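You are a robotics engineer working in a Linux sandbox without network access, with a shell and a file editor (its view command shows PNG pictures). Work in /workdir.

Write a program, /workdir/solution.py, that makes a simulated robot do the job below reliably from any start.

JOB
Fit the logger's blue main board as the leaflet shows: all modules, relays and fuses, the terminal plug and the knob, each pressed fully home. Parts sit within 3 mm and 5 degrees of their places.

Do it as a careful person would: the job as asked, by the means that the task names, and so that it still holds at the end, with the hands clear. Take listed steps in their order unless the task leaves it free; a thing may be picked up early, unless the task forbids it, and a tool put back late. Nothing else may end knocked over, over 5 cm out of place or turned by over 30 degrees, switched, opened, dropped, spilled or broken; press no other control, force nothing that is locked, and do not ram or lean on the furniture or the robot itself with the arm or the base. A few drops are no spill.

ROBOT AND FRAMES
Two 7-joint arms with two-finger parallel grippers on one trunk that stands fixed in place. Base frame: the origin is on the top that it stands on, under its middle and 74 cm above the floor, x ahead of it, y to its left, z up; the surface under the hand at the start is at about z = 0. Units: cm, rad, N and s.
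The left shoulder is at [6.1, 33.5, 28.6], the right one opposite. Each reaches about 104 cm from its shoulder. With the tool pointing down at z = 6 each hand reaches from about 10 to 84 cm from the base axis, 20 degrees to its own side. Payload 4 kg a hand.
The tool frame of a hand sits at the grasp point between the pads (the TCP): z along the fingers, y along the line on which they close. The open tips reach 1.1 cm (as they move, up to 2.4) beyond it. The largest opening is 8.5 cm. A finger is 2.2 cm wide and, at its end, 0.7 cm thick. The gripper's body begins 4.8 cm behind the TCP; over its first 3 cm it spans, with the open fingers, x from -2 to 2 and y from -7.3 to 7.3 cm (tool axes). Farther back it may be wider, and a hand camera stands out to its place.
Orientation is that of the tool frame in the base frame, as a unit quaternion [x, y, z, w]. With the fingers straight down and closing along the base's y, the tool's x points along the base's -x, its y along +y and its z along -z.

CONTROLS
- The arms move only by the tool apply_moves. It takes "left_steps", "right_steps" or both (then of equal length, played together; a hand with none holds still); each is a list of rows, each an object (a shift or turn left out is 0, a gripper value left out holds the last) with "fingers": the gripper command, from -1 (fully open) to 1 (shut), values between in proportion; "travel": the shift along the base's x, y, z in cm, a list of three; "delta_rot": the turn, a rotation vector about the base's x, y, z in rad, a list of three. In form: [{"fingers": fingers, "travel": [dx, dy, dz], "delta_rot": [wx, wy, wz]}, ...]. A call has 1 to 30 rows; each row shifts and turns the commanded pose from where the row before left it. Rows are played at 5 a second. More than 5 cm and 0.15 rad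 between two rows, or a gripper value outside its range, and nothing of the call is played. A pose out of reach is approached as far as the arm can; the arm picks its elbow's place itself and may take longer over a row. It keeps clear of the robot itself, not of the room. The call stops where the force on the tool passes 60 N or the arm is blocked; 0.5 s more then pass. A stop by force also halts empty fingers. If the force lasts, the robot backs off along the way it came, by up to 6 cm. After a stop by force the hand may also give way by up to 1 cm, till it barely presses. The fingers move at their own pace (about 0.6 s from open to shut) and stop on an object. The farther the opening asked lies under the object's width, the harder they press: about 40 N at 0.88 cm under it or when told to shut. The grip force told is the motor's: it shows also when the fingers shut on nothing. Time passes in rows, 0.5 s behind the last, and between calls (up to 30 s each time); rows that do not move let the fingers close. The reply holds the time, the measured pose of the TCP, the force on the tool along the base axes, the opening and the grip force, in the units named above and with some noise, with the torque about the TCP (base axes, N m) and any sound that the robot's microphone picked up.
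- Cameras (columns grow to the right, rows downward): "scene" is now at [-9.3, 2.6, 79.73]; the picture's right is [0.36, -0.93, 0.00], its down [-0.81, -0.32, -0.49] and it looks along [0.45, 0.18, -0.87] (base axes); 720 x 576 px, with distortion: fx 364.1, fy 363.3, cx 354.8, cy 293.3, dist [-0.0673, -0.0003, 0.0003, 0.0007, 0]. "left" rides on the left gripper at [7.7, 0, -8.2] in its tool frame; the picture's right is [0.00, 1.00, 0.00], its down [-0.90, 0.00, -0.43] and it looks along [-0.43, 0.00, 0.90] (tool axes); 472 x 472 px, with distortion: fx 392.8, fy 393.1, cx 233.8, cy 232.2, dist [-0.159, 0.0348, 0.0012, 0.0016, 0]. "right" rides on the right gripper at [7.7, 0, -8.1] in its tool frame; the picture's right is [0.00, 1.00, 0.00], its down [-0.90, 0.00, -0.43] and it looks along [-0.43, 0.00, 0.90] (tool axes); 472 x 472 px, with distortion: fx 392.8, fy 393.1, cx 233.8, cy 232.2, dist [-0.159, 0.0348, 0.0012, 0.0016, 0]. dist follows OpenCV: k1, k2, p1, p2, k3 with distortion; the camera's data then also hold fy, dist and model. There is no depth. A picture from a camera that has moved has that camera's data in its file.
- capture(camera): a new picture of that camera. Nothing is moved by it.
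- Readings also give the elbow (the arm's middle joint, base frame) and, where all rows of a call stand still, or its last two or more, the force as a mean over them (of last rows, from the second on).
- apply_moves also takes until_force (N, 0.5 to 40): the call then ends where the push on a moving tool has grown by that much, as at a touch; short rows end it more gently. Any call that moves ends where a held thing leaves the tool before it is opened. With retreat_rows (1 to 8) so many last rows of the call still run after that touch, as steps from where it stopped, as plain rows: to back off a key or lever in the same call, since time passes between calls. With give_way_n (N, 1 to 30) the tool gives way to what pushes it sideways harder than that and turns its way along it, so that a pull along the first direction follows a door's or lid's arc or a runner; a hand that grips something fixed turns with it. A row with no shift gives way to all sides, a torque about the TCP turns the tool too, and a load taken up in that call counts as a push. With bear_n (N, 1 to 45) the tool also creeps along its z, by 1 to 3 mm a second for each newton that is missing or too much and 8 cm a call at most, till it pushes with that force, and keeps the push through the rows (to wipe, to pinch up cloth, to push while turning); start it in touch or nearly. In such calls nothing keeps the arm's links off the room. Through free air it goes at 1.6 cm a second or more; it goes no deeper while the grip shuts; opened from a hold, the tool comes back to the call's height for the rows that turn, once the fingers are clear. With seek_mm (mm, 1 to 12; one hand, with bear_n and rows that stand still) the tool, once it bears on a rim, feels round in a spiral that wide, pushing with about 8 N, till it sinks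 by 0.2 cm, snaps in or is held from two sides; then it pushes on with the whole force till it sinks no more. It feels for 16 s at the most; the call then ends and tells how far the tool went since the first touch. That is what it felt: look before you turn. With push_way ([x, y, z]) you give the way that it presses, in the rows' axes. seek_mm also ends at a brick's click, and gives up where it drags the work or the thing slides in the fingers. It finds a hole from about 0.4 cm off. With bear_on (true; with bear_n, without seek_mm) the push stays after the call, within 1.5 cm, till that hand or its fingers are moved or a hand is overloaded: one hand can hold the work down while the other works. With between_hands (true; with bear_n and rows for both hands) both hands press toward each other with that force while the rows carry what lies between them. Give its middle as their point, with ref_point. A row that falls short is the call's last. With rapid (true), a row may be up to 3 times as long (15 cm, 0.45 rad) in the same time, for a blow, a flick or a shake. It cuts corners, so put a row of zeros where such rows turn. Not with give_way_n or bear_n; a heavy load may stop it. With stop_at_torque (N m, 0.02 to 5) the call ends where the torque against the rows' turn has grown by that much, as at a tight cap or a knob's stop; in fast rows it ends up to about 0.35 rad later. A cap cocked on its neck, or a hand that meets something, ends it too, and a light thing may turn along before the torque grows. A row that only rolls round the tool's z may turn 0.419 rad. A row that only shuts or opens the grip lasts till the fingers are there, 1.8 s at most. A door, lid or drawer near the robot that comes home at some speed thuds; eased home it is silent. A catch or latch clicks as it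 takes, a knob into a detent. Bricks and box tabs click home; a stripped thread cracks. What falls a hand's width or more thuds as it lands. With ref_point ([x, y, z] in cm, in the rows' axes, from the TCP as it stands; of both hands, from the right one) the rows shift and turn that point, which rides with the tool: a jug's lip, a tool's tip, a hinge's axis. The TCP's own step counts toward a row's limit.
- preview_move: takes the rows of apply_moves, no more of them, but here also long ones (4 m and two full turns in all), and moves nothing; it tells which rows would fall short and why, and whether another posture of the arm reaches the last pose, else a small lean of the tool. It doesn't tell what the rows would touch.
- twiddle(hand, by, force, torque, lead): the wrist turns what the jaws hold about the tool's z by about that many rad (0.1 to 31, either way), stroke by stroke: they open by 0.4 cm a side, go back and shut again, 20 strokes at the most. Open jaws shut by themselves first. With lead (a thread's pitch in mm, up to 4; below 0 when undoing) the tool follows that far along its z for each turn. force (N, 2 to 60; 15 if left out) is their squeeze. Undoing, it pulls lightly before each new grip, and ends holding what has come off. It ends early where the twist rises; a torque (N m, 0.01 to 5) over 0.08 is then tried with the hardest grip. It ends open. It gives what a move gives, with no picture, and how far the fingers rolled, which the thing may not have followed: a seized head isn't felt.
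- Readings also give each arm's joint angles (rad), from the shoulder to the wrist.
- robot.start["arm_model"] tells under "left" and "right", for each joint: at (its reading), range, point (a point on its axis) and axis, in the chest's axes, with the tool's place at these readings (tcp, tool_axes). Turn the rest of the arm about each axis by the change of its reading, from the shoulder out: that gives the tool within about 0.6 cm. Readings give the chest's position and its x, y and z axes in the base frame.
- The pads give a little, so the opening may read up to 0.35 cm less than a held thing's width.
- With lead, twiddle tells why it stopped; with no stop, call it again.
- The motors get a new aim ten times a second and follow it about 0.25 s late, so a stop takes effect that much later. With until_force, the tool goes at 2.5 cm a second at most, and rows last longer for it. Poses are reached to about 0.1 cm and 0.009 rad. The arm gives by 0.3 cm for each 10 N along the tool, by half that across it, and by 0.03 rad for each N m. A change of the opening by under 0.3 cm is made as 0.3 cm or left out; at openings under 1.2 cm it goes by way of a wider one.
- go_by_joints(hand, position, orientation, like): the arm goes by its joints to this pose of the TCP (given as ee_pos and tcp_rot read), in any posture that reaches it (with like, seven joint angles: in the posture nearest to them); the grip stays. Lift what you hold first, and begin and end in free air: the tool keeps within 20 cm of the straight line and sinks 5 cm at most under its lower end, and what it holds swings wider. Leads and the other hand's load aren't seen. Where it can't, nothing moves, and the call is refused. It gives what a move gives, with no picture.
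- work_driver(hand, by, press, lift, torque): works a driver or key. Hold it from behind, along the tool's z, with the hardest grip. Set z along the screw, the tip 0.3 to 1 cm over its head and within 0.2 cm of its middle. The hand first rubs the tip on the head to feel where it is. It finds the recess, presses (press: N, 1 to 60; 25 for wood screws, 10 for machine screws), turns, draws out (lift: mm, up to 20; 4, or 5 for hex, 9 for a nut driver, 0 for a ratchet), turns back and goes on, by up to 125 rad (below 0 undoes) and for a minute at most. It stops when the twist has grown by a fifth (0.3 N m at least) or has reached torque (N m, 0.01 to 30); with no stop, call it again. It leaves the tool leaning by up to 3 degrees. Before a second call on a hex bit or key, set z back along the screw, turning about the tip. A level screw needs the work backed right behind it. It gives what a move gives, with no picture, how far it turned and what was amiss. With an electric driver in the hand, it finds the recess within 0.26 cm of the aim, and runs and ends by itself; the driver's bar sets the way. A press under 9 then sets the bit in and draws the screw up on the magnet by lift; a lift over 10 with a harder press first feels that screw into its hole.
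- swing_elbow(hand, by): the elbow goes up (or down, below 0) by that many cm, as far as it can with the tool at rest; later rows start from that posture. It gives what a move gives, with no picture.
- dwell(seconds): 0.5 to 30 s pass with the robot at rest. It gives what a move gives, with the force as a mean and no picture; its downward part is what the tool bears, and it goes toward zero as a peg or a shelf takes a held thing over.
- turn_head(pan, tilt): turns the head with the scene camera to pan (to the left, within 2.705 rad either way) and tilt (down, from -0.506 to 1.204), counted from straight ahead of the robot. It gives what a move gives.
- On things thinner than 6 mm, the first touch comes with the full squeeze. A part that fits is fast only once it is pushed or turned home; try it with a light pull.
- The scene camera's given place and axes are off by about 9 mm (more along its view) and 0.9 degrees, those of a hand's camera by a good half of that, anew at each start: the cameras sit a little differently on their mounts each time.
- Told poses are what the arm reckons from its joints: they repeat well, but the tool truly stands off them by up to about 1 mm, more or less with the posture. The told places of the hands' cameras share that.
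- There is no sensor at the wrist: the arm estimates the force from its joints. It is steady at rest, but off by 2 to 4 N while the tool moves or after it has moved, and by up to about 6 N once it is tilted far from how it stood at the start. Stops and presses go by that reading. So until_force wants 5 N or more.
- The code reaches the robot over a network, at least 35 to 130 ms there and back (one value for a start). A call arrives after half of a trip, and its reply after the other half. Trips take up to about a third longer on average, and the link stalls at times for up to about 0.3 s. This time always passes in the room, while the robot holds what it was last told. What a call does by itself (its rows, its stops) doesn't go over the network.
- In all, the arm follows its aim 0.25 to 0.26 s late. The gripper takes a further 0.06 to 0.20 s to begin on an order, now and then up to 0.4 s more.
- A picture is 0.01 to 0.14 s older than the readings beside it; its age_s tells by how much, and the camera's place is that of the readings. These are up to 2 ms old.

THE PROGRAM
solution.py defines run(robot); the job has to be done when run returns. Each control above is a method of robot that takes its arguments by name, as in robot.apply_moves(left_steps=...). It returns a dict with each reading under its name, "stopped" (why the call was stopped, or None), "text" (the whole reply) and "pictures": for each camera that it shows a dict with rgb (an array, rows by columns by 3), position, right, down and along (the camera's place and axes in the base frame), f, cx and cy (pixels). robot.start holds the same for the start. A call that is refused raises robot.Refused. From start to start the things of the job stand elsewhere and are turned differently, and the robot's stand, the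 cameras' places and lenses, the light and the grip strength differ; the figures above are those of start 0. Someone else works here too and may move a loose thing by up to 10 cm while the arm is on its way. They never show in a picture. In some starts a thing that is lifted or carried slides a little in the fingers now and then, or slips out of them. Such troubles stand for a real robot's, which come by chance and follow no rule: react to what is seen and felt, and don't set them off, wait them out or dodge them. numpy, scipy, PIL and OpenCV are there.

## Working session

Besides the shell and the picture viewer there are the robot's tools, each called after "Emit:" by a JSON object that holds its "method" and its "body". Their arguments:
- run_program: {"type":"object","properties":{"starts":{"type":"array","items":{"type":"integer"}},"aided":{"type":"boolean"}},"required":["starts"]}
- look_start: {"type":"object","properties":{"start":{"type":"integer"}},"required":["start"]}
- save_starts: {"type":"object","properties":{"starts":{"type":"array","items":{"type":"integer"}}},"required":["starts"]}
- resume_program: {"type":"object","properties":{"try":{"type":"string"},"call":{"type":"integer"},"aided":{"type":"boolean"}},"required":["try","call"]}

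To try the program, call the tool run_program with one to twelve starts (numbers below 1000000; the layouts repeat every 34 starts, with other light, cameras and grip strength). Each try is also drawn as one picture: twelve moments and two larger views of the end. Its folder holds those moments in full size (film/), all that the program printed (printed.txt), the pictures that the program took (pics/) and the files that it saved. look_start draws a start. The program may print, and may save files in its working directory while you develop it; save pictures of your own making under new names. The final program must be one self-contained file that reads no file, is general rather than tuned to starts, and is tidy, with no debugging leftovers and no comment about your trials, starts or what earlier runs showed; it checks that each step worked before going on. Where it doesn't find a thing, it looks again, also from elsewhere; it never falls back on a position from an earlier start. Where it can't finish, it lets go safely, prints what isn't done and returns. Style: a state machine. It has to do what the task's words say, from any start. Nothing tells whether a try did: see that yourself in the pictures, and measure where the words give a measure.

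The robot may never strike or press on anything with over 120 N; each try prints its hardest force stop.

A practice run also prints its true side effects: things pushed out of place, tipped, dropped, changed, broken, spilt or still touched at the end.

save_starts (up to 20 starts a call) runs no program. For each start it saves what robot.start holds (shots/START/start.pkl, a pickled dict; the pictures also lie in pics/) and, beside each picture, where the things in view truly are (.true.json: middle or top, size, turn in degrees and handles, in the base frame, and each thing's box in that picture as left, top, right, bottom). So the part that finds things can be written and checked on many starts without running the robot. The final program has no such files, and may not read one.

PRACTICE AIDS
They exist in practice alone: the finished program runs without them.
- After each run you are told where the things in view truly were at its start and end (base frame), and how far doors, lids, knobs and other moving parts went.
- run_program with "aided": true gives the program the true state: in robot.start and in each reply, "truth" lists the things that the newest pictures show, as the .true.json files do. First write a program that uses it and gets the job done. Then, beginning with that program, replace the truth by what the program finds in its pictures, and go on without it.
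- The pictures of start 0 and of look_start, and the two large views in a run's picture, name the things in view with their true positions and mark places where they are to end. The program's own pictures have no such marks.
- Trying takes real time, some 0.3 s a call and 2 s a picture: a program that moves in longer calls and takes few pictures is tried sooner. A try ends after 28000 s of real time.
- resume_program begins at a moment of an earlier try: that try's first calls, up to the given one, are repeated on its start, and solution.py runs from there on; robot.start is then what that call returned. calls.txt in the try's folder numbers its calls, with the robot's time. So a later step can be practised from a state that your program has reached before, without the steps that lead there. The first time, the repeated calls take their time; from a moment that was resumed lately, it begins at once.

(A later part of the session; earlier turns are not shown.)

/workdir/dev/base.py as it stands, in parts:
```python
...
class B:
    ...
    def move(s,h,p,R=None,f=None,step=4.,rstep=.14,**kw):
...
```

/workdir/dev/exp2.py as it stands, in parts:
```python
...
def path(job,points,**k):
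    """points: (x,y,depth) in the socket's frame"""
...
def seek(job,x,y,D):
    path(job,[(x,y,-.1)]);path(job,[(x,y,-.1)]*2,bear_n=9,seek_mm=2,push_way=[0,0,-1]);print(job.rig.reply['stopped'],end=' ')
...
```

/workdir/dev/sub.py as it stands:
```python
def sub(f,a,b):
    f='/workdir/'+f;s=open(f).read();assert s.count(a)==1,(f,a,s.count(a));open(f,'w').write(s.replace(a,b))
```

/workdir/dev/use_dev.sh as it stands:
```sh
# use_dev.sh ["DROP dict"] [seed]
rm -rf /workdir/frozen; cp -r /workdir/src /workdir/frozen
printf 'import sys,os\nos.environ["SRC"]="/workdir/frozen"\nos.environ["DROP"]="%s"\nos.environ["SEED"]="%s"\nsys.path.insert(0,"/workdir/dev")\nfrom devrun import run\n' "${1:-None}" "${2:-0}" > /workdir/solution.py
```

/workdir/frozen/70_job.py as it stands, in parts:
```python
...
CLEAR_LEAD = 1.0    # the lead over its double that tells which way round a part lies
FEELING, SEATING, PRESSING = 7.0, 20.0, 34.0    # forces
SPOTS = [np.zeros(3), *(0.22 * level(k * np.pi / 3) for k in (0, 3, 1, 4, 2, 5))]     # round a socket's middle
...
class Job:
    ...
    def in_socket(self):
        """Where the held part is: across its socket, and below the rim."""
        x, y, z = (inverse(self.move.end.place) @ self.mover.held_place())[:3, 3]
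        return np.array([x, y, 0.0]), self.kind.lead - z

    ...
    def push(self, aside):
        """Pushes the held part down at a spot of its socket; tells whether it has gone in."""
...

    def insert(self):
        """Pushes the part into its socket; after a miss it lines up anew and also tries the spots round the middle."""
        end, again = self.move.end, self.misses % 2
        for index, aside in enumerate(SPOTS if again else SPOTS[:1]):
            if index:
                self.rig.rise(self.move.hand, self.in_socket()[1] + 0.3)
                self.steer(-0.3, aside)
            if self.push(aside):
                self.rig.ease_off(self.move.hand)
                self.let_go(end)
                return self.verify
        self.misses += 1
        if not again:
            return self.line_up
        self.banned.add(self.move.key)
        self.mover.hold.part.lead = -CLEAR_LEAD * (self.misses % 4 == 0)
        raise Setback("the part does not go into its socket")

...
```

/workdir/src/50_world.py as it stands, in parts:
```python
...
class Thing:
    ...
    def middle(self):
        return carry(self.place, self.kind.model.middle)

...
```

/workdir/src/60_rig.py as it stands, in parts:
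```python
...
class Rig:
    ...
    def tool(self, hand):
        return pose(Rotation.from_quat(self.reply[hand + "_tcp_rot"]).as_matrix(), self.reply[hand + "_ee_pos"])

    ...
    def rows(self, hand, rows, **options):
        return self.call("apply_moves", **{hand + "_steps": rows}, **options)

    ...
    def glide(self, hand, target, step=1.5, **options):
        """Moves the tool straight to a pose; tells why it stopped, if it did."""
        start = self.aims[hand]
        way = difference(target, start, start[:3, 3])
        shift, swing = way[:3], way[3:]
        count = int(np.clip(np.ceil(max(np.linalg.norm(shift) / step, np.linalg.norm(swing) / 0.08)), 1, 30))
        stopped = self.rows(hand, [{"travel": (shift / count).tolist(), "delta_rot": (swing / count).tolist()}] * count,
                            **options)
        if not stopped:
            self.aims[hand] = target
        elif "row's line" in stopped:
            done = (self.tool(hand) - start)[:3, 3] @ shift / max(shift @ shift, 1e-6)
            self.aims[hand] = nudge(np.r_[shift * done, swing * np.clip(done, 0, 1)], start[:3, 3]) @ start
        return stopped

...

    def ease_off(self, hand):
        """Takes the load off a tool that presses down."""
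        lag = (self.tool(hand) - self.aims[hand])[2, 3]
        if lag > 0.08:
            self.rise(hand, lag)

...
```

```bash
cd /workdir; cat src/65_moves.py; cat src/20_things.py; cat dev/devrun.py dev/hooks.py dev/res.sh
```

```text
# ---------------------------------------------------------------------------- moving and looking

CARRYING_FLOOR, EMPTY_FLOOR, UNSEEN_FLOOR = 5.0, 9.0, 30.0


@dataclass
class Hold:
    """A part in a hand: its pose in the tool frame, and its model as the hand's camera saw it when it was gripped."""
    hand: str
    part: Thing
    width: float
    offset: np.ndarray
    model: Model


def pinched(offset, grip):
    """A part's pose in the tool frame once the pads have centred it and turned it flat between them."""
    planned = inverse(grip)
    step = difference(offset, planned, planned[:3, 3])
    return nudge(step * (1, 0, 1, 0, 1, 0), planned[:3, 3]) @ planned


def view_poses(point, distance, slants):
    """Camera poses that look at a point from these angles off the vertical, from all sides and with all rolls."""
    ways = [level(side) * np.sin(slant) + EZ * np.cos(slant) for slant in slants
            for side in (np.arange(12) * np.pi / 6 if slant else [0])]
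    return np.array([pose(lifting(way).T @ turn(EZ * roll) @ turn(EX * np.pi), point + distance * way)
                     for way in ways for roll in EIGHTHS])


def sameness(pictures, point):
    """The cost of camera poses that would show a point from the same side as earlier pictures do."""
    sides = np.reshape([unit(picture.eye - point) for picture in pictures], (-1, 3))
    return lambda cameras: 8 * np.maximum(unit(cameras[:, :3, 3] - point) @ sides.T - 0.6, 0).sum(1)


class Mover:
    """Moves the arms through what is known of the world; one works while the other is parked."""

    def __init__(self, rig, world):
        self.rig, self.world, self.rests, self.hold = rig, world, {}, None

    def choose_rests(self):
        for hand in HANDS:
            rest = parked(Space(self.rig.chains[hand], self.world.obstacles(), np.empty((0, 4))))
            self.rests[hand] = self.rig.posture(hand) if rest is None else rest

    def space(self, hand, without=None, as_is=False):
        """The room for an arm, with the other one as it is, or else parked or on its way down with a part."""
        other, chains = OTHER[hand], self.rig.chains
        balls = arm_balls(chains[other], self.rig.posture(other) if as_is or self.holds(other) else self.rests[other])
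        if self.holds(other) and not as_is:
            balls = np.vstack([balls + (0, 0, -depth, 0.5) for depth in np.linspace(0, STANDOFF, 3)])
        return Space(chains[hand], self.world.obstacles(without), balls)

    def planner(self, kind, without=None, **options):
        return Planner(kind, {hand: self.space(hand, without) for hand in HANDS},
                       {hand: self.rig.posture(hand) for hand in HANDS}, self.world.table, **options)

    def holds(self, hand):
        return self.hold is not None and self.hold.hand == hand

    def held_place(self):
        return self.rig.tool(self.hold.hand) @ self.hold.offset

    def check_hold(self):
        if self.rig.width(self.hold.hand) < 0.4 * self.hold.width:
            raise Dropped("the fingers are empty")

    def shape(self, hand, margin, width=None):
        load = [self.hold.part.kind.model.solid.moved(self.hold.offset)] if self.holds(hand) else []
        return Boxes.join([hand_boxes(width or self.rig.width(hand), margin), *load])

    def is_parked(self, hand):
        return self.rig.stands_as(hand, self.rests[hand])

    def route(self, hand, goal, floor=EMPTY_FLOOR):
        """Waypoints to a posture, kept low if the hand holds a part; or None."""
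        space = self.space(hand, as_is=True)
        ceilings = (13, 20, np.inf, np.inf, np.inf) if self.holds(hand) else (np.inf, np.inf)
        for band in [(CARRYING_FLOOR if self.holds(hand) else floor, ceiling) for ceiling in ceilings]:
            waypoints = Router(space, self.shape(hand, 0.2), self.rig.posture(hand), goal, *band).route()
            if waypoints:
                return waypoints
        return None

    def follow(self, hand, waypoints):
        for waypoint in waypoints:
            for q in between(self.rig.posture(hand), waypoint, 1.0)[1:]:
                self.rig.take_posture(hand, q)
                if self.holds(hand):
                    self.check_hold()

    def park(self, *hands, floor=EMPTY_FLOOR):
        hands = [hand for hand in hands if not self.holds(hand)]
        for hand in 2 * hands:
            if not self.is_parked(hand):
                self.follow(hand, self.route(hand, self.rests[hand], floor) or [])
        if not all(self.is_parked(hand) for hand in hands):
            raise Unreachable("no route to park an arm")

    def travel(self, hand, goal):
        self.park(OTHER[hand])
        waypoints = self.route(hand, goal)
        if waypoints is None:
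            raise Unreachable("no route for the arm")
        self.follow(hand, waypoints)

    def reach(self, options, width, without=None, margin=1.5, onward=0.0):
        """Goes to the cheapest of several (cost, hand, tool pose) with room for an opening and to sink onward."""
        spaces, found = {hand: self.space(hand, without) for hand in HANDS}, []
        for cost, hand, tool in sorted(options, key=lambda option: option[0]):
            if len(found) >= 40 or (len(found) >= 4 and cost > min(found)[0] - 0.5):
                break
            tools = [tool, raised(tool, -onward)] if onward else [tool]
            shape = self.shape(hand, margin, max(width, self.rig.width(hand)))
            if spaces[hand].hand_gap(tools, shape).min() > 0:
                q, strain = spaces[hand].postures(tools, shape)
                strain += effort(q, self.rig.posture(hand)) + 0.6 * (not self.is_parked(OTHER[hand]))
                found += [(cost + strain.min(), hand, q[strain.argmin()].tolist())] if len(q) else []
        for _, hand, q in sorted(found)[:3]:
            with suppress(Unreachable):
                self.travel(hand, np.array(q))
                self.rig.open(hand, width)
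                return hand
        raise Unreachable("no posture for the hand")

    def face(self, point, distance, slants, rate=None, hands=HANDS, without=None):
        """Gives a hand's camera a free line of sight to a point; rate gives the cost of each camera pose.

        The side that is liked best changes with the time, so that a second look is not spoilt by the same glare.
        """
        cameras = np.vstack([view_poses(point, distance * farther, slants) for farther in (1.0, 1.17, 1.4)])
        costs = np.repeat((0.0, 0.8, 1.8), len(cameras) // 3) + (rate(cameras) if rate else 0)
        costs += 0.8 * cameras[:, :3, 2] @ level(self.rig.reply["time"])
        around = self.world.obstacles(without)
        around = around[around.distance(point)[0] > 0.3]
        costs += 6 * (around.entry(point, cameras[:, :3, 3] - point).min(1) < 1)
        options = []
        for hand in hands:
            tools = cameras @ inverse(self.rig.cameras[hand] @ self.rig.mounts[hand])
            high = hand_boxes(FULL_OPENING, 0).bottoms(tools) > 4.3
            options += [(cost + 1 + tool[2, 2], hand, tool) for cost, tool in zip(costs[high], tools[high])]
        return self.reach(options, FULL_OPENING)

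    def look(self, *view, **options):
        return self.rig.picture(self.face(*view, **options))

    def watch(self, place):
        """Lets the free hand face the held part's way to a place, across the line of sight of the other hand."""
        hand, model, rig = self.hold.hand, self.hold.part.kind.model, self.rig
        place = raised(place, self.hold.part.kind.lead + 0.8)
        tool, middle, points = place @ inverse(self.hold.offset), carry(place, model.middle), carry(place, model.points)
        screen = Boxes.join([self.world.obstacles(), model.boxes.grown(-0.003).moved(place),
                             hand_boxes(rig.width(hand), 1.0, 0.2).moved(tool)]).near(middle, 20)
        own_line = unit((tool @ rig.cameras[hand])[:3, 3] - middle)

        def rate(cameras):
            eyes = cameras[::8, :3, 3]
            worth = np.array([(screen.entry(eye, points - eye).min(1) > 1).sum() for eye in eyes])
            worth = worth * (1 - (unit(eyes - middle) @ own_line) ** 2)
            return np.repeat(6 * (1 - worth / worth.max()), 8)

        self.face(middle, 24, (0.85, 1.05, 1.25), rate, (OTHER[hand],))
# ---------------------------------------------------------------------------- the things of the job
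# A part's frame has the board's axes when it is fitted, with the origin under its tongues.

TONGUE, DECK, SOCKET_TOP = 0.8, 1.8, 2.7
CARD_TOP = TONGUE + 0.16

# Keyed pairs of tongues: half their spacing, the length of the one at +y, the length of the other.
KEYS = {"display": (1.35, 4.1, 2.4), "controller": (1.2, 4.8, 3.3), "driver": (1.45, 2.6, 1.6),
        "shunt": (1.05, 2.0, 1.1), "relay": (0.64, 2.0, 1.2)}
PLUG_TONGUES = ((-0.56, 0.97), (0.76, 0.57))
PLUG_POLES = (-0.85, -0.283, 0.283, 0.85)

# The leaflet's steps in their order: the kind of part and its place on the board.
STEPS = (("display", -6.2, 3.8), ("controller", -6.6, -1.4), ("driver", 1.4, 3.8), ("shunt", 0.8, -1.4),
         ("relay", 7.2, 4.2), ("relay", 7.2, -0.2), ("red fuse", -8.6, -5.4), ("blue fuse", -4.6, -5.4),
         ("plug", 0.8, -5.3), ("knob", 7.6, -4.4))


def decal(paint, x, y, length, depth, height):
    return block(paint, x, y, length, depth, height - 0.01, height + 0.003)


def socket(paint, x, y, length, depth, low, high, rim):
    return [block(paint, x, y, length, depth, low, high),
            decal("hole", x, y, length - 2 * rim, depth - 2 * rim, high)]


def tongues(name):
    spacing, *lengths = KEYS[name]
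    return [block("black", 0, y, length, 0.44, 0, TONGUE) for y, length in zip((spacing, -spacing), lengths)]


def module(name, paint, length, depth, *fittings):
    spacing, *lengths = KEYS[name]
    pins = [decal("solder", 0, y, row - 0.1, 0.15, CARD_TOP) for y, row in zip((spacing, -spacing), lengths)]
    return Model([*tongues(name), block(paint, 0, 0, length, depth, TONGUE, CARD_TOP), *pins, *fittings])


def fuse(paint):
    return Model([*(block("steel", x, 0, 0.52, 0.07, 0, 0.65) for x in (-0.46, 0.46)),
                  block(paint, 0, 0, 1.85, 0.41, 0.65, 1.7), block(paint, 0, 0, 1.92, 0.47, 1.7, 1.9)], 0.08)


def main_board():
    pieces = [block("steel", 0, 0, 24.4, 15.4, 0, 0.6), block("board", 0, 0, 22.0, 13.4, DECK - 0.16, DECK)]
    pieces += [drum("steel", x, y, 0.52, DECK, DECK + 0.12, 3) for x in (-10.52, 10.52) for y in (-6.22, 6.22)]
    for name, x, y in STEPS:
        if name in KEYS:
            spacing, *lengths = KEYS[name]
            for side, length in zip((spacing, -spacing), lengths):
                pieces += socket("black", x, y + side, length + 0.48, 0.93, DECK, SOCKET_TOP, 0.18)
        elif name == "plug":
            for side, length in PLUG_TONGUES:
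                pieces += socket("green", x + side, y, length + 0.44, 1.22, DECK, SOCKET_TOP, 0.14)
        elif name == "knob":
            pieces += [block("steel", x, y, 1.3, 1.3, DECK, 2.48), drum("steel", x, y, 0.6, 2.48, 4.3, 3)]
        else:
            pieces += socket("white", x, y, 2.06, 0.75, DECK, SOCKET_TOP, 0.28)
    return Model(pieces, 0.25)


@dataclass
class Clasp:
    """A block of a part that the pads can hold by its faces across z; a rough one only encloses the part."""
    frame: np.ndarray
    half: np.ndarray
    dislike: float
    rough: bool = False

    @property
    def width(self):
        return 2 * self.half[2]


def clasp(axis, x, y, length, depth, low, high, dislike=0.0, yaw=0.0):
    half = np.array([length, depth, high - low]) / 2
    order = [(axis + 1) % 3, (axis + 2) % 3, axis]
    return Clasp(pose(turn(EZ * yaw)[:, order], (x, y, (low + high) / 2)), half[order], dislike)


def rough_clasps(model, place):
    """Upright blocks round a part as it lies, in all directions; those in line with its own axes are liked best."""
    first = heading(place[:3, np.abs(place[2, :3]).argmin()])
    for yaw in first + np.arange(12) * np.pi / 12:
        axes = place[:3, :3].T @ turn(EZ * yaw)[:, [1, 2, 0]]
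        corners = model.solid.corners().reshape(-1, 3) @ axes
        low, high = corners.min(0), corners.max(0)
        if high[2] - low[2] < 7.2:
            slant = np.arccos(min(np.abs(axes[:, 2]).max(), 1))
            yield Clasp(pose(axes, axes @ (low + high) / 2), (high - low) / 2, 2 + 8 * slant, True)


class Kind:
    """A kind of thing. Twins are the turns that change nothing, the double is one that is easily mistaken.

    Its origin is at the height home when it is fitted, and lead above that when it first meets its socket.
    The margin is what the fingers keep from everything else while they hold it.
    """

    def __init__(self, model, clasps=(), symmetry=1, double=EZ, home=2.0, lead=0.7, margin=0.17):
        self.model, self.clasps, self.home, self.lead, self.margin = model, clasps, home, lead, margin
        self.double = None if double is None else nudge(np.r_[0, 0, 0, double * np.pi], model.middle)
        self.twins = [flat_pose(0, 0, 2 * np.pi * k / symmetry) for k in range(symmetry)]
        self.rolls, self.sides = symmetry > 2, []
        for up in model.resting_sides():
            if all(up @ twin[:3, :3] @ other < 0.97 for other in self.sides for twin in self.twins):
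                self.sides.append(up)
        self.all_sides = np.array([twin[:3, :3] @ side for side in self.sides for twin in self.twins])
        self.telling = [paint for paint in model.palette if PAINTS[paint] not in DULL_PAINTS]

    def nearest_side(self, ups):
        return self.all_sides[(ups @ self.all_sides.T).argmax(-1)]

    def landing(self, ups):
        """For directions that point up when the thing is let go on a table, those that do once it has toppled."""
        corners = self.model.solid.corners().reshape(-1, 3) - self.model.weight
        for step in np.linspace(0.12, 0.02, 40):
            foot = corners[(ups @ corners.T).argmin(1)]
            ups = unit(ups + step * unit(foot - ups * (foot * ups).sum(1, keepdims=True)))
        return self.nearest_side(ups)


def module_kind(name, paint, length, depth, fittings, grip_block, dislikes):
    spacing, long, short = KEYS[name]
    clasps = [clasp(axis, *grip_block, dislike) for axis, dislike in enumerate(dislikes)]
    clasps += [clasp(1, 0, 0, short, 2 * spacing + 0.44, 0, TONGUE, 1.0),
               clasp(0, 0, spacing, long, 0.44, 0, TONGUE, 1.5)]
    return Kind(module(name, paint, length, depth, *fittings), clasps)


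def fuse_kind(paint):
    """At its ends a fuse is held by the body alone: on the cap, which stands proud, it would twist."""
    clasps = [clasp(0, 0, 0, 1.8, 0.41, 0.65, 1.55), clasp(1, 0, 0, 1.9, 0.44, 0.65, 1.9),
              clasp(2, 0, 0, 1.9, 0.44, 0, 1.9, 3.0)]
    return Kind(fuse(paint), clasps, symmetry=2, double=None, home=2.1, lead=0.6, margin=0.06)


BOARD = main_board()
KINDS = {
    "display": module_kind(
        "display", "laminate", 8.0, 3.6,
        [block("black", 0, 0, 7.08, 2.36, CARD_TOP, 1.86), decal("screen", 0, 0, 6.42, 1.53, 1.86)],
        (0, 0, 7.08, 2.36, CARD_TOP, 1.86), (1.0, 0.0)),
    "controller": module_kind(
        "controller", "pine", 6.2, 3.0,
        [block("steel", -0.6, 0, 3.0, 1.7, CARD_TOP, 1.75), block("steel", 2.68, 0, 0.84, 0.9, CARD_TOP, 1.28),
         drum("red", -2.63, 0.29, 0.38, CARD_TOP, 1.17, 2)],
        (-0.6, 0, 3.0, 1.7, CARD_TOP, 1.75), (1.0, 0.0)),
    "driver": module_kind(
        "driver", "wine", 3.6, 3.6,
        [block("black", -0.39, 0, 2.2, 2.0, CARD_TOP, 1.25),
         *(block("black", -1.415 + 0.41 * k, 0, 0.15, 2.0, 1.25, 2.68) for k in range(6)),
         *(drum("navy", 1.25, y, 0.77, CARD_TOP, 2.02, 3) for y in (-0.49, 0.49)),
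         *(drum("steel", 1.25, y, 0.57, 2.01, 2.04, 3) for y in (-0.49, 0.49))],
        (-0.39, 0, 2.2, 2.0, CARD_TOP, 2.68), (1.0, 0.0)),
    "shunt": module_kind(
        "shunt", "violet", 3.0, 2.8, [block("white", -0.2, 0, 2.2, 1.2, CARD_TOP, 1.95)],
        (-0.2, 0, 2.2, 1.2, CARD_TOP, 1.95), (0.0, 0.8)),
    "relay": Kind(
        Model([*tongues("relay"), block("black", 0, 0, 2.78, 2.16, TONGUE, 1.2),
               block("orange", 0, 0, 2.78, 2.16, 1.2, 3.87), decal("white", 0, 0.67, 1.7, 0.36, 3.87)]),
        [*(clasp(axis, 0, 0, 2.78, 2.16, TONGUE, 3.87) for axis in (0, 1)), clasp(2, 0, 0, 1.2, 1.7, 0, 3.87, 2.0)]),
    "red fuse": fuse_kind("red"),
    "blue fuse": fuse_kind("blue"),
    "plug": Kind(
        Model([*(block("green", x, 0, length, 0.79, 0, TONGUE) for x, length in PLUG_TONGUES),
               block("green", 0, 0, 2.39, 1.47, TONGUE, 2.27),
               *(drum("steel", x, 0.18, 0.36, 2.26, 2.285, 2) for x in PLUG_POLES),
               *(block("black", x, -0.732, 0.32, 0.013, 1.25, 1.6) for x in PLUG_POLES)], 0.1),
        [*(clasp(axis, 0, 0, 2.39, 1.47, TONGUE, 2.27) for axis in (0, 1)), clasp(2, 0, 0, 2.0, 0.79, 0, 2.27, 2.0)]),
    "knob": Kind(
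        Model([drum("mirror", 0, 0, 2.02, 0, 1.6, 6), drum("mirror", 0, 0, 1.82, 1.6, 1.7, 6),
               drum("hole", 0, 0, 0.65, -0.003, 0.01, 2)], 0.1),
        [clasp(1, 0, 0, 0.6, 2.02, 0, 1.65, 0.0, yaw) for yaw in np.arange(6) * np.pi / 6],
        symmetry=12, double=EX, home=3.0, lead=1.3),
    "stand": Kind(
        Model([block("grey", 0, 0, 4.4, 7.58, 0, 0.3),
               *(piece for y in (-2, 2) for piece in socket("grey", 0, y, 2.15, 0.85, 0.3, 1.2, 0.3))], 0.2),
        symmetry=2, double=None),
}
BOARD_KIND = Kind(BOARD)
BOARD_KIND.sides, BOARD_KIND.telling = [EZ], [PAINTS.index("board")]
SEATS = [flat_pose(x, y, 0, KINDS[name].home) for name, x, y in STEPS]


@lru_cache(None)
def assembled(steps):
    """The board with the parts of these steps on it; its long edges, which cast shadows, count for little."""
    parts = [(paint, boxes.moved(SEATS[step])) for step in steps for paint, boxes in KINDS[STEPS[step][0]].model.pieces]
    return Model(BOARD.pieces + parts, 0.14, 8)
"""dev wrapper: logs states, records replies (log.pkl), checkpoints; replay offline with dev/replay.py"""
import sys,os,pickle,time,io,traceback,re,json
sys.path.insert(0,'/workdir/dev')
import lib;lib.load(globals())
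np.set_printoptions(precision=2,suppress=True,linewidth=220)
NAMES={'display module':'display','controller module':'controller','red driver module':'driver','purple shunt module':'shunt','orange relay':'relay','red blade fuse':'red fuse','blue blade fuse':'blue fuse','green terminal plug':'plug','silver knob':'knob','fuse stand':'stand','blue main board':'board','logger leaflet':'leaflet'}
KN={id(v):k for k,v in KINDS.items()};KN[id(BOARD_KIND)]='board'
def nm(k): return KN[id(k)]
def pp(P): return '(%.2f %.2f %.2f y%.1f t%.1f)'%(*P[:3,3],np.degrees(heading(P[:3,0])),np.degrees(np.arccos(np.clip(P[2,2],-1,1))))
class Rec:
    """wraps the robot"""
    def __init__(s,r,keep=True):
        s.r=r;s.start=r.start;s.Refused=r.Refused;s.n=0;s.pics=0;s.t=r.start.get('time',0);s.truth={};s.f=open('log.pkl','wb') if keep else None;s.put(('start',{},r.start));s.real=0
    def put(s,x):
        if s.f: pickle.dump(x,s.f);s.f.flush()
    def __getattr__(s,name):
        def f(**kw):
            s.n+=1;t0=time.time()
            try: o=getattr(s.r,name)(**kw)
            except s.Refused as e: s.put((name,kw,str(e)));raise
            finally: s.real+=time.time()-t0
            o=dict(o);s.put((name,kw,o));s.t=o.get('time',s.t);s.pics=s.n if name=='capture' else s.pics
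            if o.get('stopped'): print('     #%d %s STOP %s'%(s.n,name,o['stopped'].replace('the force on the tool changed by as much as was asked','FORCE').replace("; the commanded pose now lies on the row's line, as far along as the tool got",'')[:200]))
            if o.get('heard'): print('     #%d heard %s'%(s.n,o['heard']))
            if name=='capture' and o.get('truth'): s.truth=o['truth']
            return o
        return f
class P(pickle.Pickler):
    def persistent_id(s,o):
        if isinstance(o,Kind): return nm(o)
        if isinstance(o,Rec): return 'robot'
        if isinstance(o,Picture):
            if not hasattr(o,'file'):
                o.file=os.path.abspath('kept_%d.pkl'%rec().n);pickle.dump({k:v.astype(np.float16) if k in('rgb','smooth') else v for k,v in o.__dict__.items()},open(o.file,'wb'))
            return o.file
def loadck(b,robot):
    class U(pickle.Unpickler):
        def persistent_load(s,k):
            if k.endswith('.pkl'):
                p=Picture.__new__(Picture);p.__dict__={a:v.astype(np.float32) if a in('rgb','smooth') else v for a,v in pickle.load(open(k,'rb')).items()};return p
            return robot if k=='robot' else BOARD_KIND if k=='board' else KINDS[k]
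    return U(io.BytesIO(b)).load()
def after(cls,name,fn):
    old=getattr(cls,name) if cls else globals()[name]
    def new(*a,**k):
        r=old(*a,**k);fn(r,*a,**k);return r
    if cls: setattr(cls,name,new)
    else: globals()[name]=new
J=[None]
def rec(): return J[0].rig.robot
def tru(kind,place):
    c=carry(place,kind.model.middle);T=[t for t in rec().truth if NAMES.get(t['name'])==nm(kind)]
    if not T: return ''
    t=min(T,key=lambda t:np.linalg.norm(t['centre']-c));return ' TRUE d%s y%.0f t%.0f'%(c-t['centre'],t['yaw'],t['tilt'])
exec(open('/workdir/dev/hooks.py').read())
STATES=['survey','calibrate','take_stock','next_step','find','inspect','plan','pick','carry','set_down','insert','press','verify','recover','final_check','finish']
STATES+=[n for n in EXTRA_STATES if hasattr(Job,n)]
CK=[]
def wrap(name):
    old=getattr(Job,name)
    def new(s):
        r=s.rig.robot;J[0]=s
        print('[%s] step %s #%d pic %d t %.0f real %.0f (robot %.0f)'%(name,s.step,r.n,r.pics,r.t,time.time()-T0,r.real),flush=True)
        if r.f:
            tb=s.world.table
            if tb is not None: pics=tb.__dict__.pop('pictures',None)
            b=io.BytesIO();P(b).dump(s)
            if tb is not None and pics: tb.pictures=pics
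            pickle.dump((r.n,name,r.pics,b.getvalue()),open('ck.pkl','ab'))
        try: return old(s)
        except Setback as e: print('  !! SETBACK in %s step %s #%d: %s'%(name,s.step,r.n,str(e)[:200]));SB.append((s.step,name,str(e)[:50]));raise
    new.__name__=name;setattr(Job,name,new)
SB=[]
for n in STATES: wrap(n)
T0=time.time()
job_run=run
SO=[None]
def summary(r):
    sys.stdout.close();sys.stdout=SO[0];print(*[l[:150] for l in open('log.txt').read().split('\n')[-3:] if l[:1] not in ' ['],end='')
    print('SUMMARY calls %d pics %d t %.0f real %.0f (robot %.0f) fitted %d setbacks %s'%(r.n,r.pics,r.t,time.time()-T0,r.real,len(J[0].world.fitted),' '.join('%s:%s:%s x%d;'%(a,b,c[-16:],SB.count((a,b,c))) for a,b,c in list(dict.fromkeys(SB))[:12])))
def run(robot):
    global T0;T0=time.time();SB.clear()
    r=Rec(robot);SO[0]=sys.stdout;sys.stdout=open('log.txt','w')
    try: job_run(r)
    except Exception: traceback.print_exc(file=sys.stdout)
    summary(r)
def checkpoints(folder):
    f=open(folder+'/ck.pkl','rb');out=[]
    while True:
        try: out.append(pickle.load(f))
        except EOFError: return out
def resume(robot,folder,call,state=None,edit=None):
    n,name,pics,b=[c for c in checkpoints(folder) if c[0]==call and state in(None,c[1])][0]
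    r=Rec(robot);r.n=n;r.pics=pics;job=loadck(b,r);J[0]=job
    SO[0]=sys.stdout;sys.stdout=open('log.txt','w')
    if edit: edit(job)
    job.survey=getattr(job,name) if name!='survey' else job.survey
    try: job.run()
    except Exception: traceback.print_exc(file=sys.stdout)
    summary(r)
def attach(robot,folder,call,state=None):
    n,name,pics,b=[c for c in checkpoints('/workdir/runs/'+folder) if c[0]==call and state in(None,c[1])][0]
    r=Rec(robot);r.n=n;r.pics=pics;job=loadck(b,r);J[0]=job
    return job,name
def true_of(name,near=None):
    T=[t for t in rec().truth if NAMES.get(t['name'])==name]
    return None if not T else T[0] if near is None else min(T,key=lambda t:np.linalg.norm(t['centre']-near))
EXTRA_STATES=['line_up','approach','overlook','watch']
def sg(s): return 'g%.1f q%.2f s%.2f n%d sc%.2f'%(s.gain,s.quality,s.fit.support,s.fit.count,s.score)
after(World,'place_board',lambda r,w,p:print('   board',r and (pp(r.place),sg(r),tru(BOARD_KIND,r.place))))
LL=[None]
def leaf(r,w,*a):
    if w.leaflet is not LL[0]: print('   leaflet',w.leaflet is not None and pp(w.leaflet));LL[0]=w.leaflet
after(World,'place_leaflet',leaf)
after(World,'note_changes',lambda r,w,p:w.changes and print('   changes',np.array(w.changes).round(1).tolist(),'pic',rec().pics))
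after(None,'calibrate',lambda r,p,f,b,pr:print('   calib sup %.2f'%f[-1].support,difference(r[0],np.eye(4))*(1,1,1,57,57,57),pp(r[1])))
_obs=World.observe
def observe(w,p,busy=None):
    old=list(w.loose);t=time.time();_obs(w,p,busy)
    for x in w.loose:
        if x not in old: print('   + %s %s%s pic %d'%(nm(x.kind),pp(x.place),tru(x.kind,x.place),rec().pics))
    for x in old:
        if x not in w.loose: print('   - %s %s%s pic %d'%(nm(x.kind),pp(x.place),tru(x.kind,x.place),rec().pics))
World.observe=observe
after(World,'measure',lambda r,w,part,p:print('   measure %s %s %s lead %.2f%s pic %d'%(nm(part.kind),pp(r[0].place),sg(r[0]),r[1],tru(part.kind,r[0].place),rec().pics)))
after(World,'settle',lambda r,w,part,*a:print('   settle',part.where,pp(part.place),tru(part.kind,part.place)))
after(World,'confirm',lambda r,w,part,p:print('   confirm',r,pp(part.place),tru(part.kind,part.place),'pic',rec().pics))
after(World,'sight_board',lambda r,w,p:print('   sight_board',None if r is None else difference(inverse(w.board)@r,np.eye(4))*(1,1,1,57,57,57),'sup %.2f n %d'%(LAST[0].support,LAST[0].count)))
after(World,'height_over_seat',lambda r,w,step,p,*a:print('   height',step,r if r is None else '%.2f'%r,' | '.join('%.2f '%(x.place-w.seat(step))[2,3]+sg(x) for x in EXM[-3:]),'pic',rec().pics))
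EXM=[]
after(None,'examine',lambda r,*a,**k:EXM.__setitem__(slice(None),EXM[-2:]+[r]))
LAST=[None]
after(None,'fit_pose',lambda r,*a,**k:LAST.__setitem__(0,r))
def tl(T): return '%d%s'%(np.degrees(np.arccos(np.clip(-T[2,2],-1,1)))+.5,'' if abs(T[2,0])<.05 else 'h' if T[2,0]>0 else 'l')
after(Planner,'plan',lambda m,pl,st,*a:print('   plan',m and '%s w%.2f %s>%s %s %s cost %.1f'%(m.hand,m.width,tl(st.place@m.grip),tl(m.end.place@m.grip),m.end.where,pp(m.end.place),m.cost)))
after(Planner,'tumble',lambda m,pl,st:print('   tumble',m and '%s w%.2f rough %d %s>%s %s fall %.1f lands %.0f'%(m.hand,m.width,m.rough,tl(st.place@m.grip),tl(m.end.place@m.grip),pp(m.end.place),pl.kind.model.solid.moved(m.end.place).bottom(),np.degrees(np.arccos(pl.kind.landing(m.end.place[None,2,:3])[0,2])))))
def rows_log(r,rig,hand,rows,**k):
    j=J[0];s=''
    if j.mover.hold and j.move and j.mover.held_place()[2,3]-j.move.end.place[2,3]<2.2 and np.linalg.norm((j.mover.held_place()-j.move.end.place)[:2,3])<1:
        e=j.move.end.place;print('     #%d rel'%rec().n,difference(inverse(e)@j.mover.held_place(),np.eye(4))*(1,1,1,57,57,57),'F',rig.reply[hand+'_contact_force'],'w',rig.width(hand),'%.0fN'%k['until_force'] if k else '')
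    elif len(rows)==1 and rows[0].get('fingers')==1: print('     #%d shut w %.2f F %s'%(rec().n,rig.width(hand),rig.reply[hand+'_contact_force']))
after(Rig,'rows',rows_log)

def tin(tool,place,model):
    c=carry(place,model.middle);T=[t for t in rec().truth if NAMES.get(t['name'])==nm(J[0].kind)]
    if not T: return ''
    t=min(T,key=lambda t:np.linalg.norm(t['centre']-c));return 'TRUE d%s y%.0f/%.0f t%.0f/%.0f'%(c-t['centre'],t['yaw'],np.degrees(heading(place[:3,0])),t['tilt'],np.degrees(np.arccos(np.clip(place[2,2],-1,1))))
def dd(r,tool,place,model): return difference(inverse(tool)@r.place,inverse(tool)@place,carry(inverse(tool)@place,model.middle))*(1,1,1,57,57,57)
after(None,'fit_held',lambda r,p,m,tool,place:print('   held',dd(r,tool,place,m),'sup %.2f n %d pic %d'%(r.support,r.count,rec().pics),tin(tool,r.place,m)))
after(None,'fit_gripped',lambda r,p,m,tool,place:print('   gripped',dd(r[0],tool,place,m),'sup %.2f n %d marks %d pic %d'%(r[0].support,r[0].count,len(r[1].points),rec().pics),tin(tool,r[0].place,m)))

DROP=eval(os.environ.get('DROP','None'))
DR=np.random.default_rng(int(os.environ.get('SEED','0')));DROPPED={}
_carry=Job.carry
def carry_and_drop(job):
    """practice only: lets the part fall on the way, to exercise the recovery"""
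    if DROP and DROPPED.get(job.step,0)<DROP.get('each',1) and job.step in DROP.get('steps',range(10)) and (job.move.end.where=='board' or not DROP.get('board')):
        DROPPED[job.step]=DROPPED.get(job.step,0)+1;m=job.mover;h=job.move.hand
        way=m.route(h,job.move.postures[1])
        if way:
            qs=np.vstack([between(a,b,.05) for a,b in zip([job.rig.posture(h)]+way,way)])
            P=job.rig.chains[h].forward(qs)[2]@m.hold.offset
            ok=np.arange(1,len(qs))
            if DROP.get('board'): ok=[k for k in ok if np.all(np.abs(carry(inverse(job.world.board),P[k,:3,3])[:2])<(12.5,8))] or ok[-1:]
            m.travel(h,qs[DR.choice(ok)]);print('  ** DROP at',pp(m.held_place()));job.rig.open(h,job.rig.width(h)+1.2)
            job.rig.call('dwell',seconds=1.5);raise Dropped('dropped for practice')
    return _carry(job)
Job.carry=carry_and_drop

after(None,'fit_watched',lambda r,p,m,o,tool,place:print('   watched',dd(r,tool,place,m),'sup %.2f n %d pic %d'%(r.support,r.count,rec().pics),tin(tool,r.place,m)))
#!/bin/sh
# res.sh RUNFOLDER CALL STATE ["python edit lines"]
rm -rf /workdir/frozen; cp -r /workdir/src /workdir/frozen
cat > /workdir/solution.py <<X
import sys,os;sys.path.insert(0,'/workdir/dev');os.environ['SRC']='/workdir/frozen'
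from devrun import *
import devrun
def edit(job):
    for k,v in World().__dict__.items(): job.world.__dict__.setdefault(k,v)
    $4
def run(robot):
    devrun.T0=time.time();resume(robot,'/workdir/runs/$1',$2,'$3',edit)
X
```

```bash
cd /workdir; ls runs | tail -20; cat runs/029*/printed.txt | head -40; grep -n "seek" runs/029*/log.txt | head -30
```

```text
019_start3
020_start1
020_start12
020_start2
021_start1
021_start12
022_start1
022_start31
023_start1
023_start5
024_start6
025_start10
025_start8
025_start9
026_start11
026_start13
026_start14
027_start11
028_start11
029_start11
straight 0.07 0.25 0.01 0.10 0.05 0.10 -0.05 0.03 -0.07 0.16 -0.01 0.21 -0.02 slid [ 0.07 -0.04  0.    0.17  0.83 -0.13]
helix.12 0.17 0.17 0.11 0.20 0.18 0.17 0.03 0.18 0.09 0.23 0.06 0.19 0.07 slid [-0.01  0.01 -0.01  0.49 -0.14  0.14]
circle.15 0.08 0.25 0.08 0.09 0.08 0.26 -0.06 0.08 0.09 0.27 0.03 0.24 0.09 slid [ 0.01 -0.08 -0.06  0.54 -0.01 -0.32]
cross.2 0.23 0.24 0.05 0.22 0.24 0.20 0.01 0.24 0.23 0.24 0.05 0.25 0.05 slid [-0.02  0.02  0.09  0.04 -0.07  0.15]
helix.18 0.24 0.23 0.24 0.25 0.22 0.23 0.09 0.26 0.23 0.25 0.26 0.21 0.12 slid [ 0.08 -0.02  0.01  0.31  0.85  0.09]
circle.25 0.30 0.32 0.29 0.35 0.32 0.30 0.13 0.32 0.22 0.35 0.26 0.30 0.30 slid [ 0.05  0.04 -0.03 -0.08  1.53 -0.12]
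Traceback (most recent call last):
  File "solution.py", line 4, in run
    go(robot,'026_start11',248,{'straight':straight,'helix.12':helix(.12),'circle.15':circle(.15),'cross.2':cross(.2),'helix.18':helix(.18),'circle.25':circle(.25),'seek':seek},OFF)
    ~~^^^^^^^^^^^^^^^^^^^^^^^^^^^^^^^^^^^^^^^^^^^^^^^^^^^^^^^^^^^^^^^^^^^^^^^^^^^^^^^^^^^^^^^^^^^^^^^^^^^^^^^^^^^^^^^^^^^^^^^^^^^^^^^^^^^^^^^^^^^^^^^^^^^^^^^^^^^^^^^^^^^^^^^^^^^^^^^
  File "/workdir/dev/exp2.py", line 42, in go
    o=job.mover.hold.offset.copy();job.line_up();print(name,' '.join(out),'slid',difference(job.mover.hold.offset,o,o[:3,3])*(1,1,1,57,57,57),file=so)
                                   ~~~~~~~~~~~^^
  File "/workdir/dev/devrun.py", line 70, in new
    try: return old(s)
                ~~~^^^
  File "/workdir/src/70_job.py", line 375, in line_up
    raise Setback("something is in the way over the socket")
devrun.Setback: something is in the way over the socket
163:hover (array([-0.  ,  0.06,  0.  ]), np.float64(-0.3760043376310642)) stopped in row 2 (right hand): it sank and bears again, or is held from two sides; the commanded pose is now the measured one seek 0 0 [0.02 0.01 0.  ] 0.06 [-0.5, 0.9, 2.2]
165:stopped in row 2 (right hand): it sank and bears again, or is held from two sides; the commanded pose is now the measured one seek 0.07 0 [-0.02  0.02  0.  ] 0.75 [2.4, 1.9, -2.7]
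167:hover (array([-0.18, -0.04,  0.  ]), np.float64(-0.45962365930694093)) None seek -0.07 0 [0.01 0.02 0.  ] 0.35 [2.8, -1.6, 8.8]
169:stopped in row 2 (right hand): it sank and bears again, or is held from two sides; the commanded pose is now the measured one seek 0 0.07 [0.01 0.03 0.  ] 0.67 [1.0, 1.5, -0.4]
172:stopped in row 2 (right hand): it sank and bears again, or is held from two sides; the commanded pose is now the measured one seek 0 -0.07 [-0.02  0.    0.  ] 0.71 [2.0, 1.2, -0.1]
175:stopped in row 2 (right hand): it sank and bears again, or is held from two sides; the commanded pose is now the measured one seek 0.15 0 [0.01 0.03 0.  ] 0.70 [1.2, 1.5, 0.5]
178:stopped in row 2 (right hand): it sank and bears again, or is held from two sides; the commanded pose is now the measured one seek -0.15 0 [0.01 0.06 0.  ] 0.70 [-0.3, 2.0, 1.8]
180:hover (array([-0.09,  0.09,  0.  ]), np.float64(-0.3061088330677746)) stopped in row 2 (right hand): it sank and bears again, or is held from two sides; the commanded pose is now the measured one seek 0 0.15 [0.02 0.03 0.  ] 0.64 [0.3, 1.8, -0.1]
181:hover (array([-0.08, -0.16,  0.  ]), np.float64(-0.3494735115447478)) stopped in row 2 (right hand): it sank and bears again, or is held from two sides; the commanded pose is now the measured one seek 0 -0.15 [-0.03  0.05  0.  ] 0.66 [0.9, 1.3, 1.4]
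183:stopped in row 2 (right hand): it sank and bears again, or is held from two sides; the commanded pose is now the measured one seek 0.1 0.1 [0.01 0.04 0.  ] 0.74 [0.5, 0.8, -0.3]
185:hover (array([-0.11, -0.01,  0.  ]), np.float64(-0.3939982166652587)) None seek -0.1 0.1 [0.01 0.04 0.  ] 0.49 [6.3, -3.4, 8.5]
187:hover (array([0.  , 0.05, 0.  ]), np.float64(0.7389937151047161)) None seek 0.1 -0.1 [0.   0.03 0.  ] 0.76 [4.2, -1.5, 9.5]
188:hover (array([0.  , 0.02, 0.  ]), np.float64(0.75621185496345)) None seek -0.1 -0.1 [-0.01  0.01  0.  ] 0.77 [3.9, -6.2, 7.6]
```

```bash
cd /workdir; sed -n 160,192p runs/029*/log.txt | cut -c1-200; tail -30 runs/029*/calls.txt | cut -c1-400; cat /tmp/t7.py /tmp/t8.py dev/check.py
```

```text
   sight_board [ 0.04 -0.02  0.04 -0.27 -0.19  0.09] sup 0.73 n 990
   watched [ 0.01 -0.   -0.03 -0.04  0.25 -0.11] sup 0.72 n 677 pic 296 TRUE d[ 0.15  0.09 -0.16] y-91/-91 t1/0
     #297 rel [ 0.01  0.05  1.07  0.33 -0.15  0.24] F [0.8, 1.4, 0.9] w 2.21 7N
hover (array([-0.  ,  0.06,  0.  ]), np.float64(-0.3760043376310642)) stopped in row 2 (right hand): it sank and bears again, or is held from two sides; the commanded pose is now the measured one seek
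hover (array([0.04, 0.  , 0.  ]), np.float64(-0.3086999831124435)) HEARD snap
stopped in row 2 (right hand): it sank and bears again, or is held from two sides; the commanded pose is now the measured one seek 0.07 0 [-0.02  0.02  0.  ] 0.75 [2.4, 1.9, -2.7]
HEARD pop
hover (array([-0.18, -0.04,  0.  ]), np.float64(-0.45962365930694093)) None seek -0.07 0 [0.01 0.02 0.  ] 0.35 [2.8, -1.6, 8.8]
hover (array([0.01, 0.02, 0.  ]), np.float64(0.3582308361943116)) HEARD snap
stopped in row 2 (right hand): it sank and bears again, or is held from two sides; the commanded pose is now the measured one seek 0 0.07 [0.01 0.03 0.  ] 0.67 [1.0, 1.5, -0.4]
HEARD pop
hover (array([-0.09, -0.06,  0.  ]), np.float64(-0.30646296350570634)) HEARD snap
stopped in row 2 (right hand): it sank and bears again, or is held from two sides; the commanded pose is now the measured one seek 0 -0.07 [-0.02  0.    0.  ] 0.71 [2.0, 1.2, -0.1]
HEARD pop
hover (array([ 0.04, -0.03,  0.  ]), np.float64(-0.35497316867880735)) HEARD snap
stopped in row 2 (right hand): it sank and bears again, or is held from two sides; the commanded pose is now the measured one seek 0.15 0 [0.01 0.03 0.  ] 0.70 [1.2, 1.5, 0.5]
HEARD pop
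hover (array([-0.26, -0.06,  0.  ]), np.float64(-0.3673582886894178)) HEARD snap
stopped in row 2 (right hand): it sank and bears again, or is held from two sides; the commanded pose is now the measured one seek -0.15 0 [0.01 0.06 0.  ] 0.70 [-0.3, 2.0, 1.8]
HEARD pop
hover (array([-0.09,  0.09,  0.  ]), np.float64(-0.3061088330677746)) stopped in row 2 (right hand): it sank and bears again, or is held from two sides; the commanded pose is now the measured one seek
hover (array([-0.08, -0.16,  0.  ]), np.float64(-0.3494735115447478)) stopped in row 2 (right hand): it sank and bears again, or is held from two sides; the commanded pose is now the measured one seek
hover (array([0.06, 0.05, 0.  ]), np.float64(-0.36341681305968865)) HEARD snap
stopped in row 2 (right hand): it sank and bears again, or is held from two sides; the commanded pose is now the measured one seek 0.1 0.1 [0.01 0.04 0.  ] 0.74 [0.5, 0.8, -0.3]
HEARD pop
hover (array([-0.11, -0.01,  0.  ]), np.float64(-0.3939982166652587)) None seek -0.1 0.1 [0.01 0.04 0.  ] 0.49 [6.3, -3.4, 8.5]
HEARD snap
hover (array([0.  , 0.05, 0.  ]), np.float64(0.7389937151047161)) None seek 0.1 -0.1 [0.   0.03 0.  ] 0.76 [4.2, -1.5, 9.5]
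hover (array([0.  , 0.02, 0.  ]), np.float64(0.75621185496345)) None seek -0.1 -0.1 [-0.01  0.01  0.  ] 0.77 [3.9, -6.2, 7.6]
[line_up] step 2 #297 pic 296 t 1153 real 497 (robot 33)
     #298 heard pop
     #298 rel [-0.25 -0.32  1.75 -1.59  0.59 -1.63] F [-0.2, 1.3, -2.0] w 2.21 
   held [-0.01 -0.01 -0.   -0.03 -0.03 -0.24] sup 0.90 n 282 pic 299 TRUE d[ 0.2   0.03 -0.1 ] y-93/-93 t2/2
634 1262.7 s apply_moves
635 1263.9 s apply_moves
636 1265.0 s apply_moves
637 1265.8 s apply_moves
638 1276.0 s apply_moves
639 1277.0 s apply_moves
640 1278.0 s apply_moves
641 1278.9 s apply_moves
642 1290.5 s apply_moves
643 1291.5 s apply_moves
644 1292.5 s apply_moves
645 1293.4 s apply_moves
646 1299.9 s apply_moves
647 1301.0 s apply_moves
648 1302.1 s apply_moves
649 1303.1 s apply_moves
650 1320.3 s apply_moves
651 1321.3 s apply_moves
652 1322.4 s apply_moves
653 1323.2 s apply_moves
654 1340.2 s apply_moves
655 1341.3 s apply_moves
656 1342.4 s apply_moves
657 1343.2 s apply_moves
658 1360.1 s apply_moves
659 1361.1 s apply_moves
660 1362.1 s apply_moves
661 1362.2 s capture
662 1362.6 s capture
663 1366.3 s apply_moves
import glob,re,collections
S=collections.defaultdict(list)
for f in sorted(glob.glob('/workdir/runs/02*/log.txt')):
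    L=open(f).read().split('\n');plan=None;i=0
    for i,l in enumerate(L):
        m=re.match(r'   plan (\w+) w([\d.]+) (\S+) board',l)
        if m: plan=m.groups();first=True
        m=re.match(r'\[insert\] step (\d+) #(\d+)',l)
        if m and plan and first:
            first=False
            nxt=next((x for x in L[i+1:] if x.startswith('[')),'')
            S[(int(m[1]),plan[1])].append((nxt.startswith('[verify'),f.split('/')[-2],m[2],plan[2]))
for k in sorted(S): print(k,len(S[k]),[x[1:] for x in S[k] if not x[0]])
import glob,re,collections,numpy as np
np.set_printoptions(precision=2,suppress=True,linewidth=200)
S=collections.defaultdict(list)
def vec(l): return np.array([float(x) for x in re.search(r'rel \[([^\]]+)\]',l)[1].split()])
for f in sorted(glob.glob('/workdir/runs/02*/log.txt')):
    L=open(f).read().split('\n');step=None;prev=None;snap=False;ins=False
    for i,l in enumerate(L):
        m=re.match(r'   plan (\w+) w([\d.]+) (\S+) board',l)
        if m: plan=m.groups()
        m=re.match(r'\[(\w+)\] step (\d+) #(\d+)',l)
        if m: step=int(m[2]);ins=m[1]=='insert'
        if 'heard snap' in l: snap=True
        if ' rel [' in l:
            v=vec(l)
            if ins and l.endswith('20N'): S[step].append((snap,prev,v,f.split('/')[-2],l.split()[0],plan))
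            prev=v;snap=False
for k in sorted(S):
    ok=[x for x in S[k] if x[0]];no=[x for x in S[k] if not x[0]]
    print('step',k,len(ok),len(no),'after snap mean',np.mean([x[2] for x in ok],0),'sd',np.std([x[2] for x in ok],0),'start mean',np.mean([x[1][:2] for x in ok],0))
    if k in(0,1,2,3,4,5,8):
      for x in S[k]:
        if not x[0] and x[3]!='026_start11' or k==3: print('    ',x[0],x[3],x[4],x[5],x[1],x[2])
"""check.py RUN: setbacks and the last lines of each start of a run"""
import sys,glob,re
for d in sorted(glob.glob('/workdir/runs/%03d_*'%int(sys.argv[1]))):
    L=open(d+'/log.txt').read().split('\n');print(d)
    for l in L:
        if 'SETBACK' in l or 'Error' in l or 'fitted' in l[:12] or l.startswith('All') or 'could not' in l: print('  ',l.strip()[:150])
    print('   rims',sum('rim'==l.strip() for l in L),'presses',sum(l.startswith('[press') for l in L),'set_downs',sum(l.startswith('[set_down') for l in L),[l[:70] for l in L if l.startswith('SUMM')])
```

```bash
cd /workdir; cat > /tmp/e.py <<'E'
import sys;sys.path.insert(0,'dev')
from sub import sub
sub('src/60_rig.py','''        stopped = self.rows(hand, [{"travel": (shift / count).tolist(), "delta_rot": (swing / count).tolist()}] * count,
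                            **options)
''','''        legs = np.diff(np.linspace(0, shift, count + 1).round(2), axis=0)
        stopped = self.rows(hand, [{"travel": leg.tolist(), "delta_rot": (swing / count).tolist()} for leg in legs],
                            **options)
''')
sub('src/60_rig.py','''    def ease_off(self, hand):
''','''    def seek(self, hand, force):
        """Lets a tool that is in touch feel round for a hole while it presses down."""
        self.rows(hand, [{"travel": [0, 0, 0]}] * 2, bear_n=force, seek_mm=2, push_way=[0, 0, -1])
        self.aims[hand] = self.tool(hand)

    def ease_off(self, hand):
''')
sub('src/70_job.py','''    def insert(self):
        """Pushes the part into its socket; after a miss it lines up anew and also tries the spots round the middle."""
''','''    def feel(self):
        """Feels round for the socket from where the held part has stalled, and pushes on from there."""
        self.rig.seek(self.move.hand, SEEKING)
        return self.push(self.in_socket()[0])

    def insert(self):
        """Pushes the part into its socket; after a miss it lines up anew and also tries the spots round the middle."""
''')
sub('src/70_job.py','''            if self.push(aside):
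                self.rig.ease_off''','''            if self.push(aside) or (not index and self.feel()):
                self.rig.ease_off''')
sub('src/70_job.py','FEELING, SEATING, PRESSING = 7.0, 20.0, 34.0 ','FEELING, SEEKING, SEATING, PRESSING = 7.0, 9.0, 20.0, 34.0 ')
sub('dev/hooks.py',"'%.0fN'%k['until_force'] if k else '')","'%.0fN'%k['until_force'] if 'until_force' in k else 'seek' if k else '')")
E
python3 /tmp/e.py; python3 -c "
import numpy as np;print(np.diff(np.linspace(0,np.array([1,.123,-.5]),4).round(2),axis=0))"; sh dev/use_dev.sh; cat solution.py
```

```text
[[ 0.33  0.04 -0.17]
 [ 0.34  0.04 -0.16]
 [ 0.33  0.04 -0.17]]
import sys,os
os.environ["SRC"]="/workdir/frozen"
os.environ["DROP"]="None"
os.environ["SEED"]="0"
sys.path.insert(0,"/workdir/dev")
from devrun import run
```

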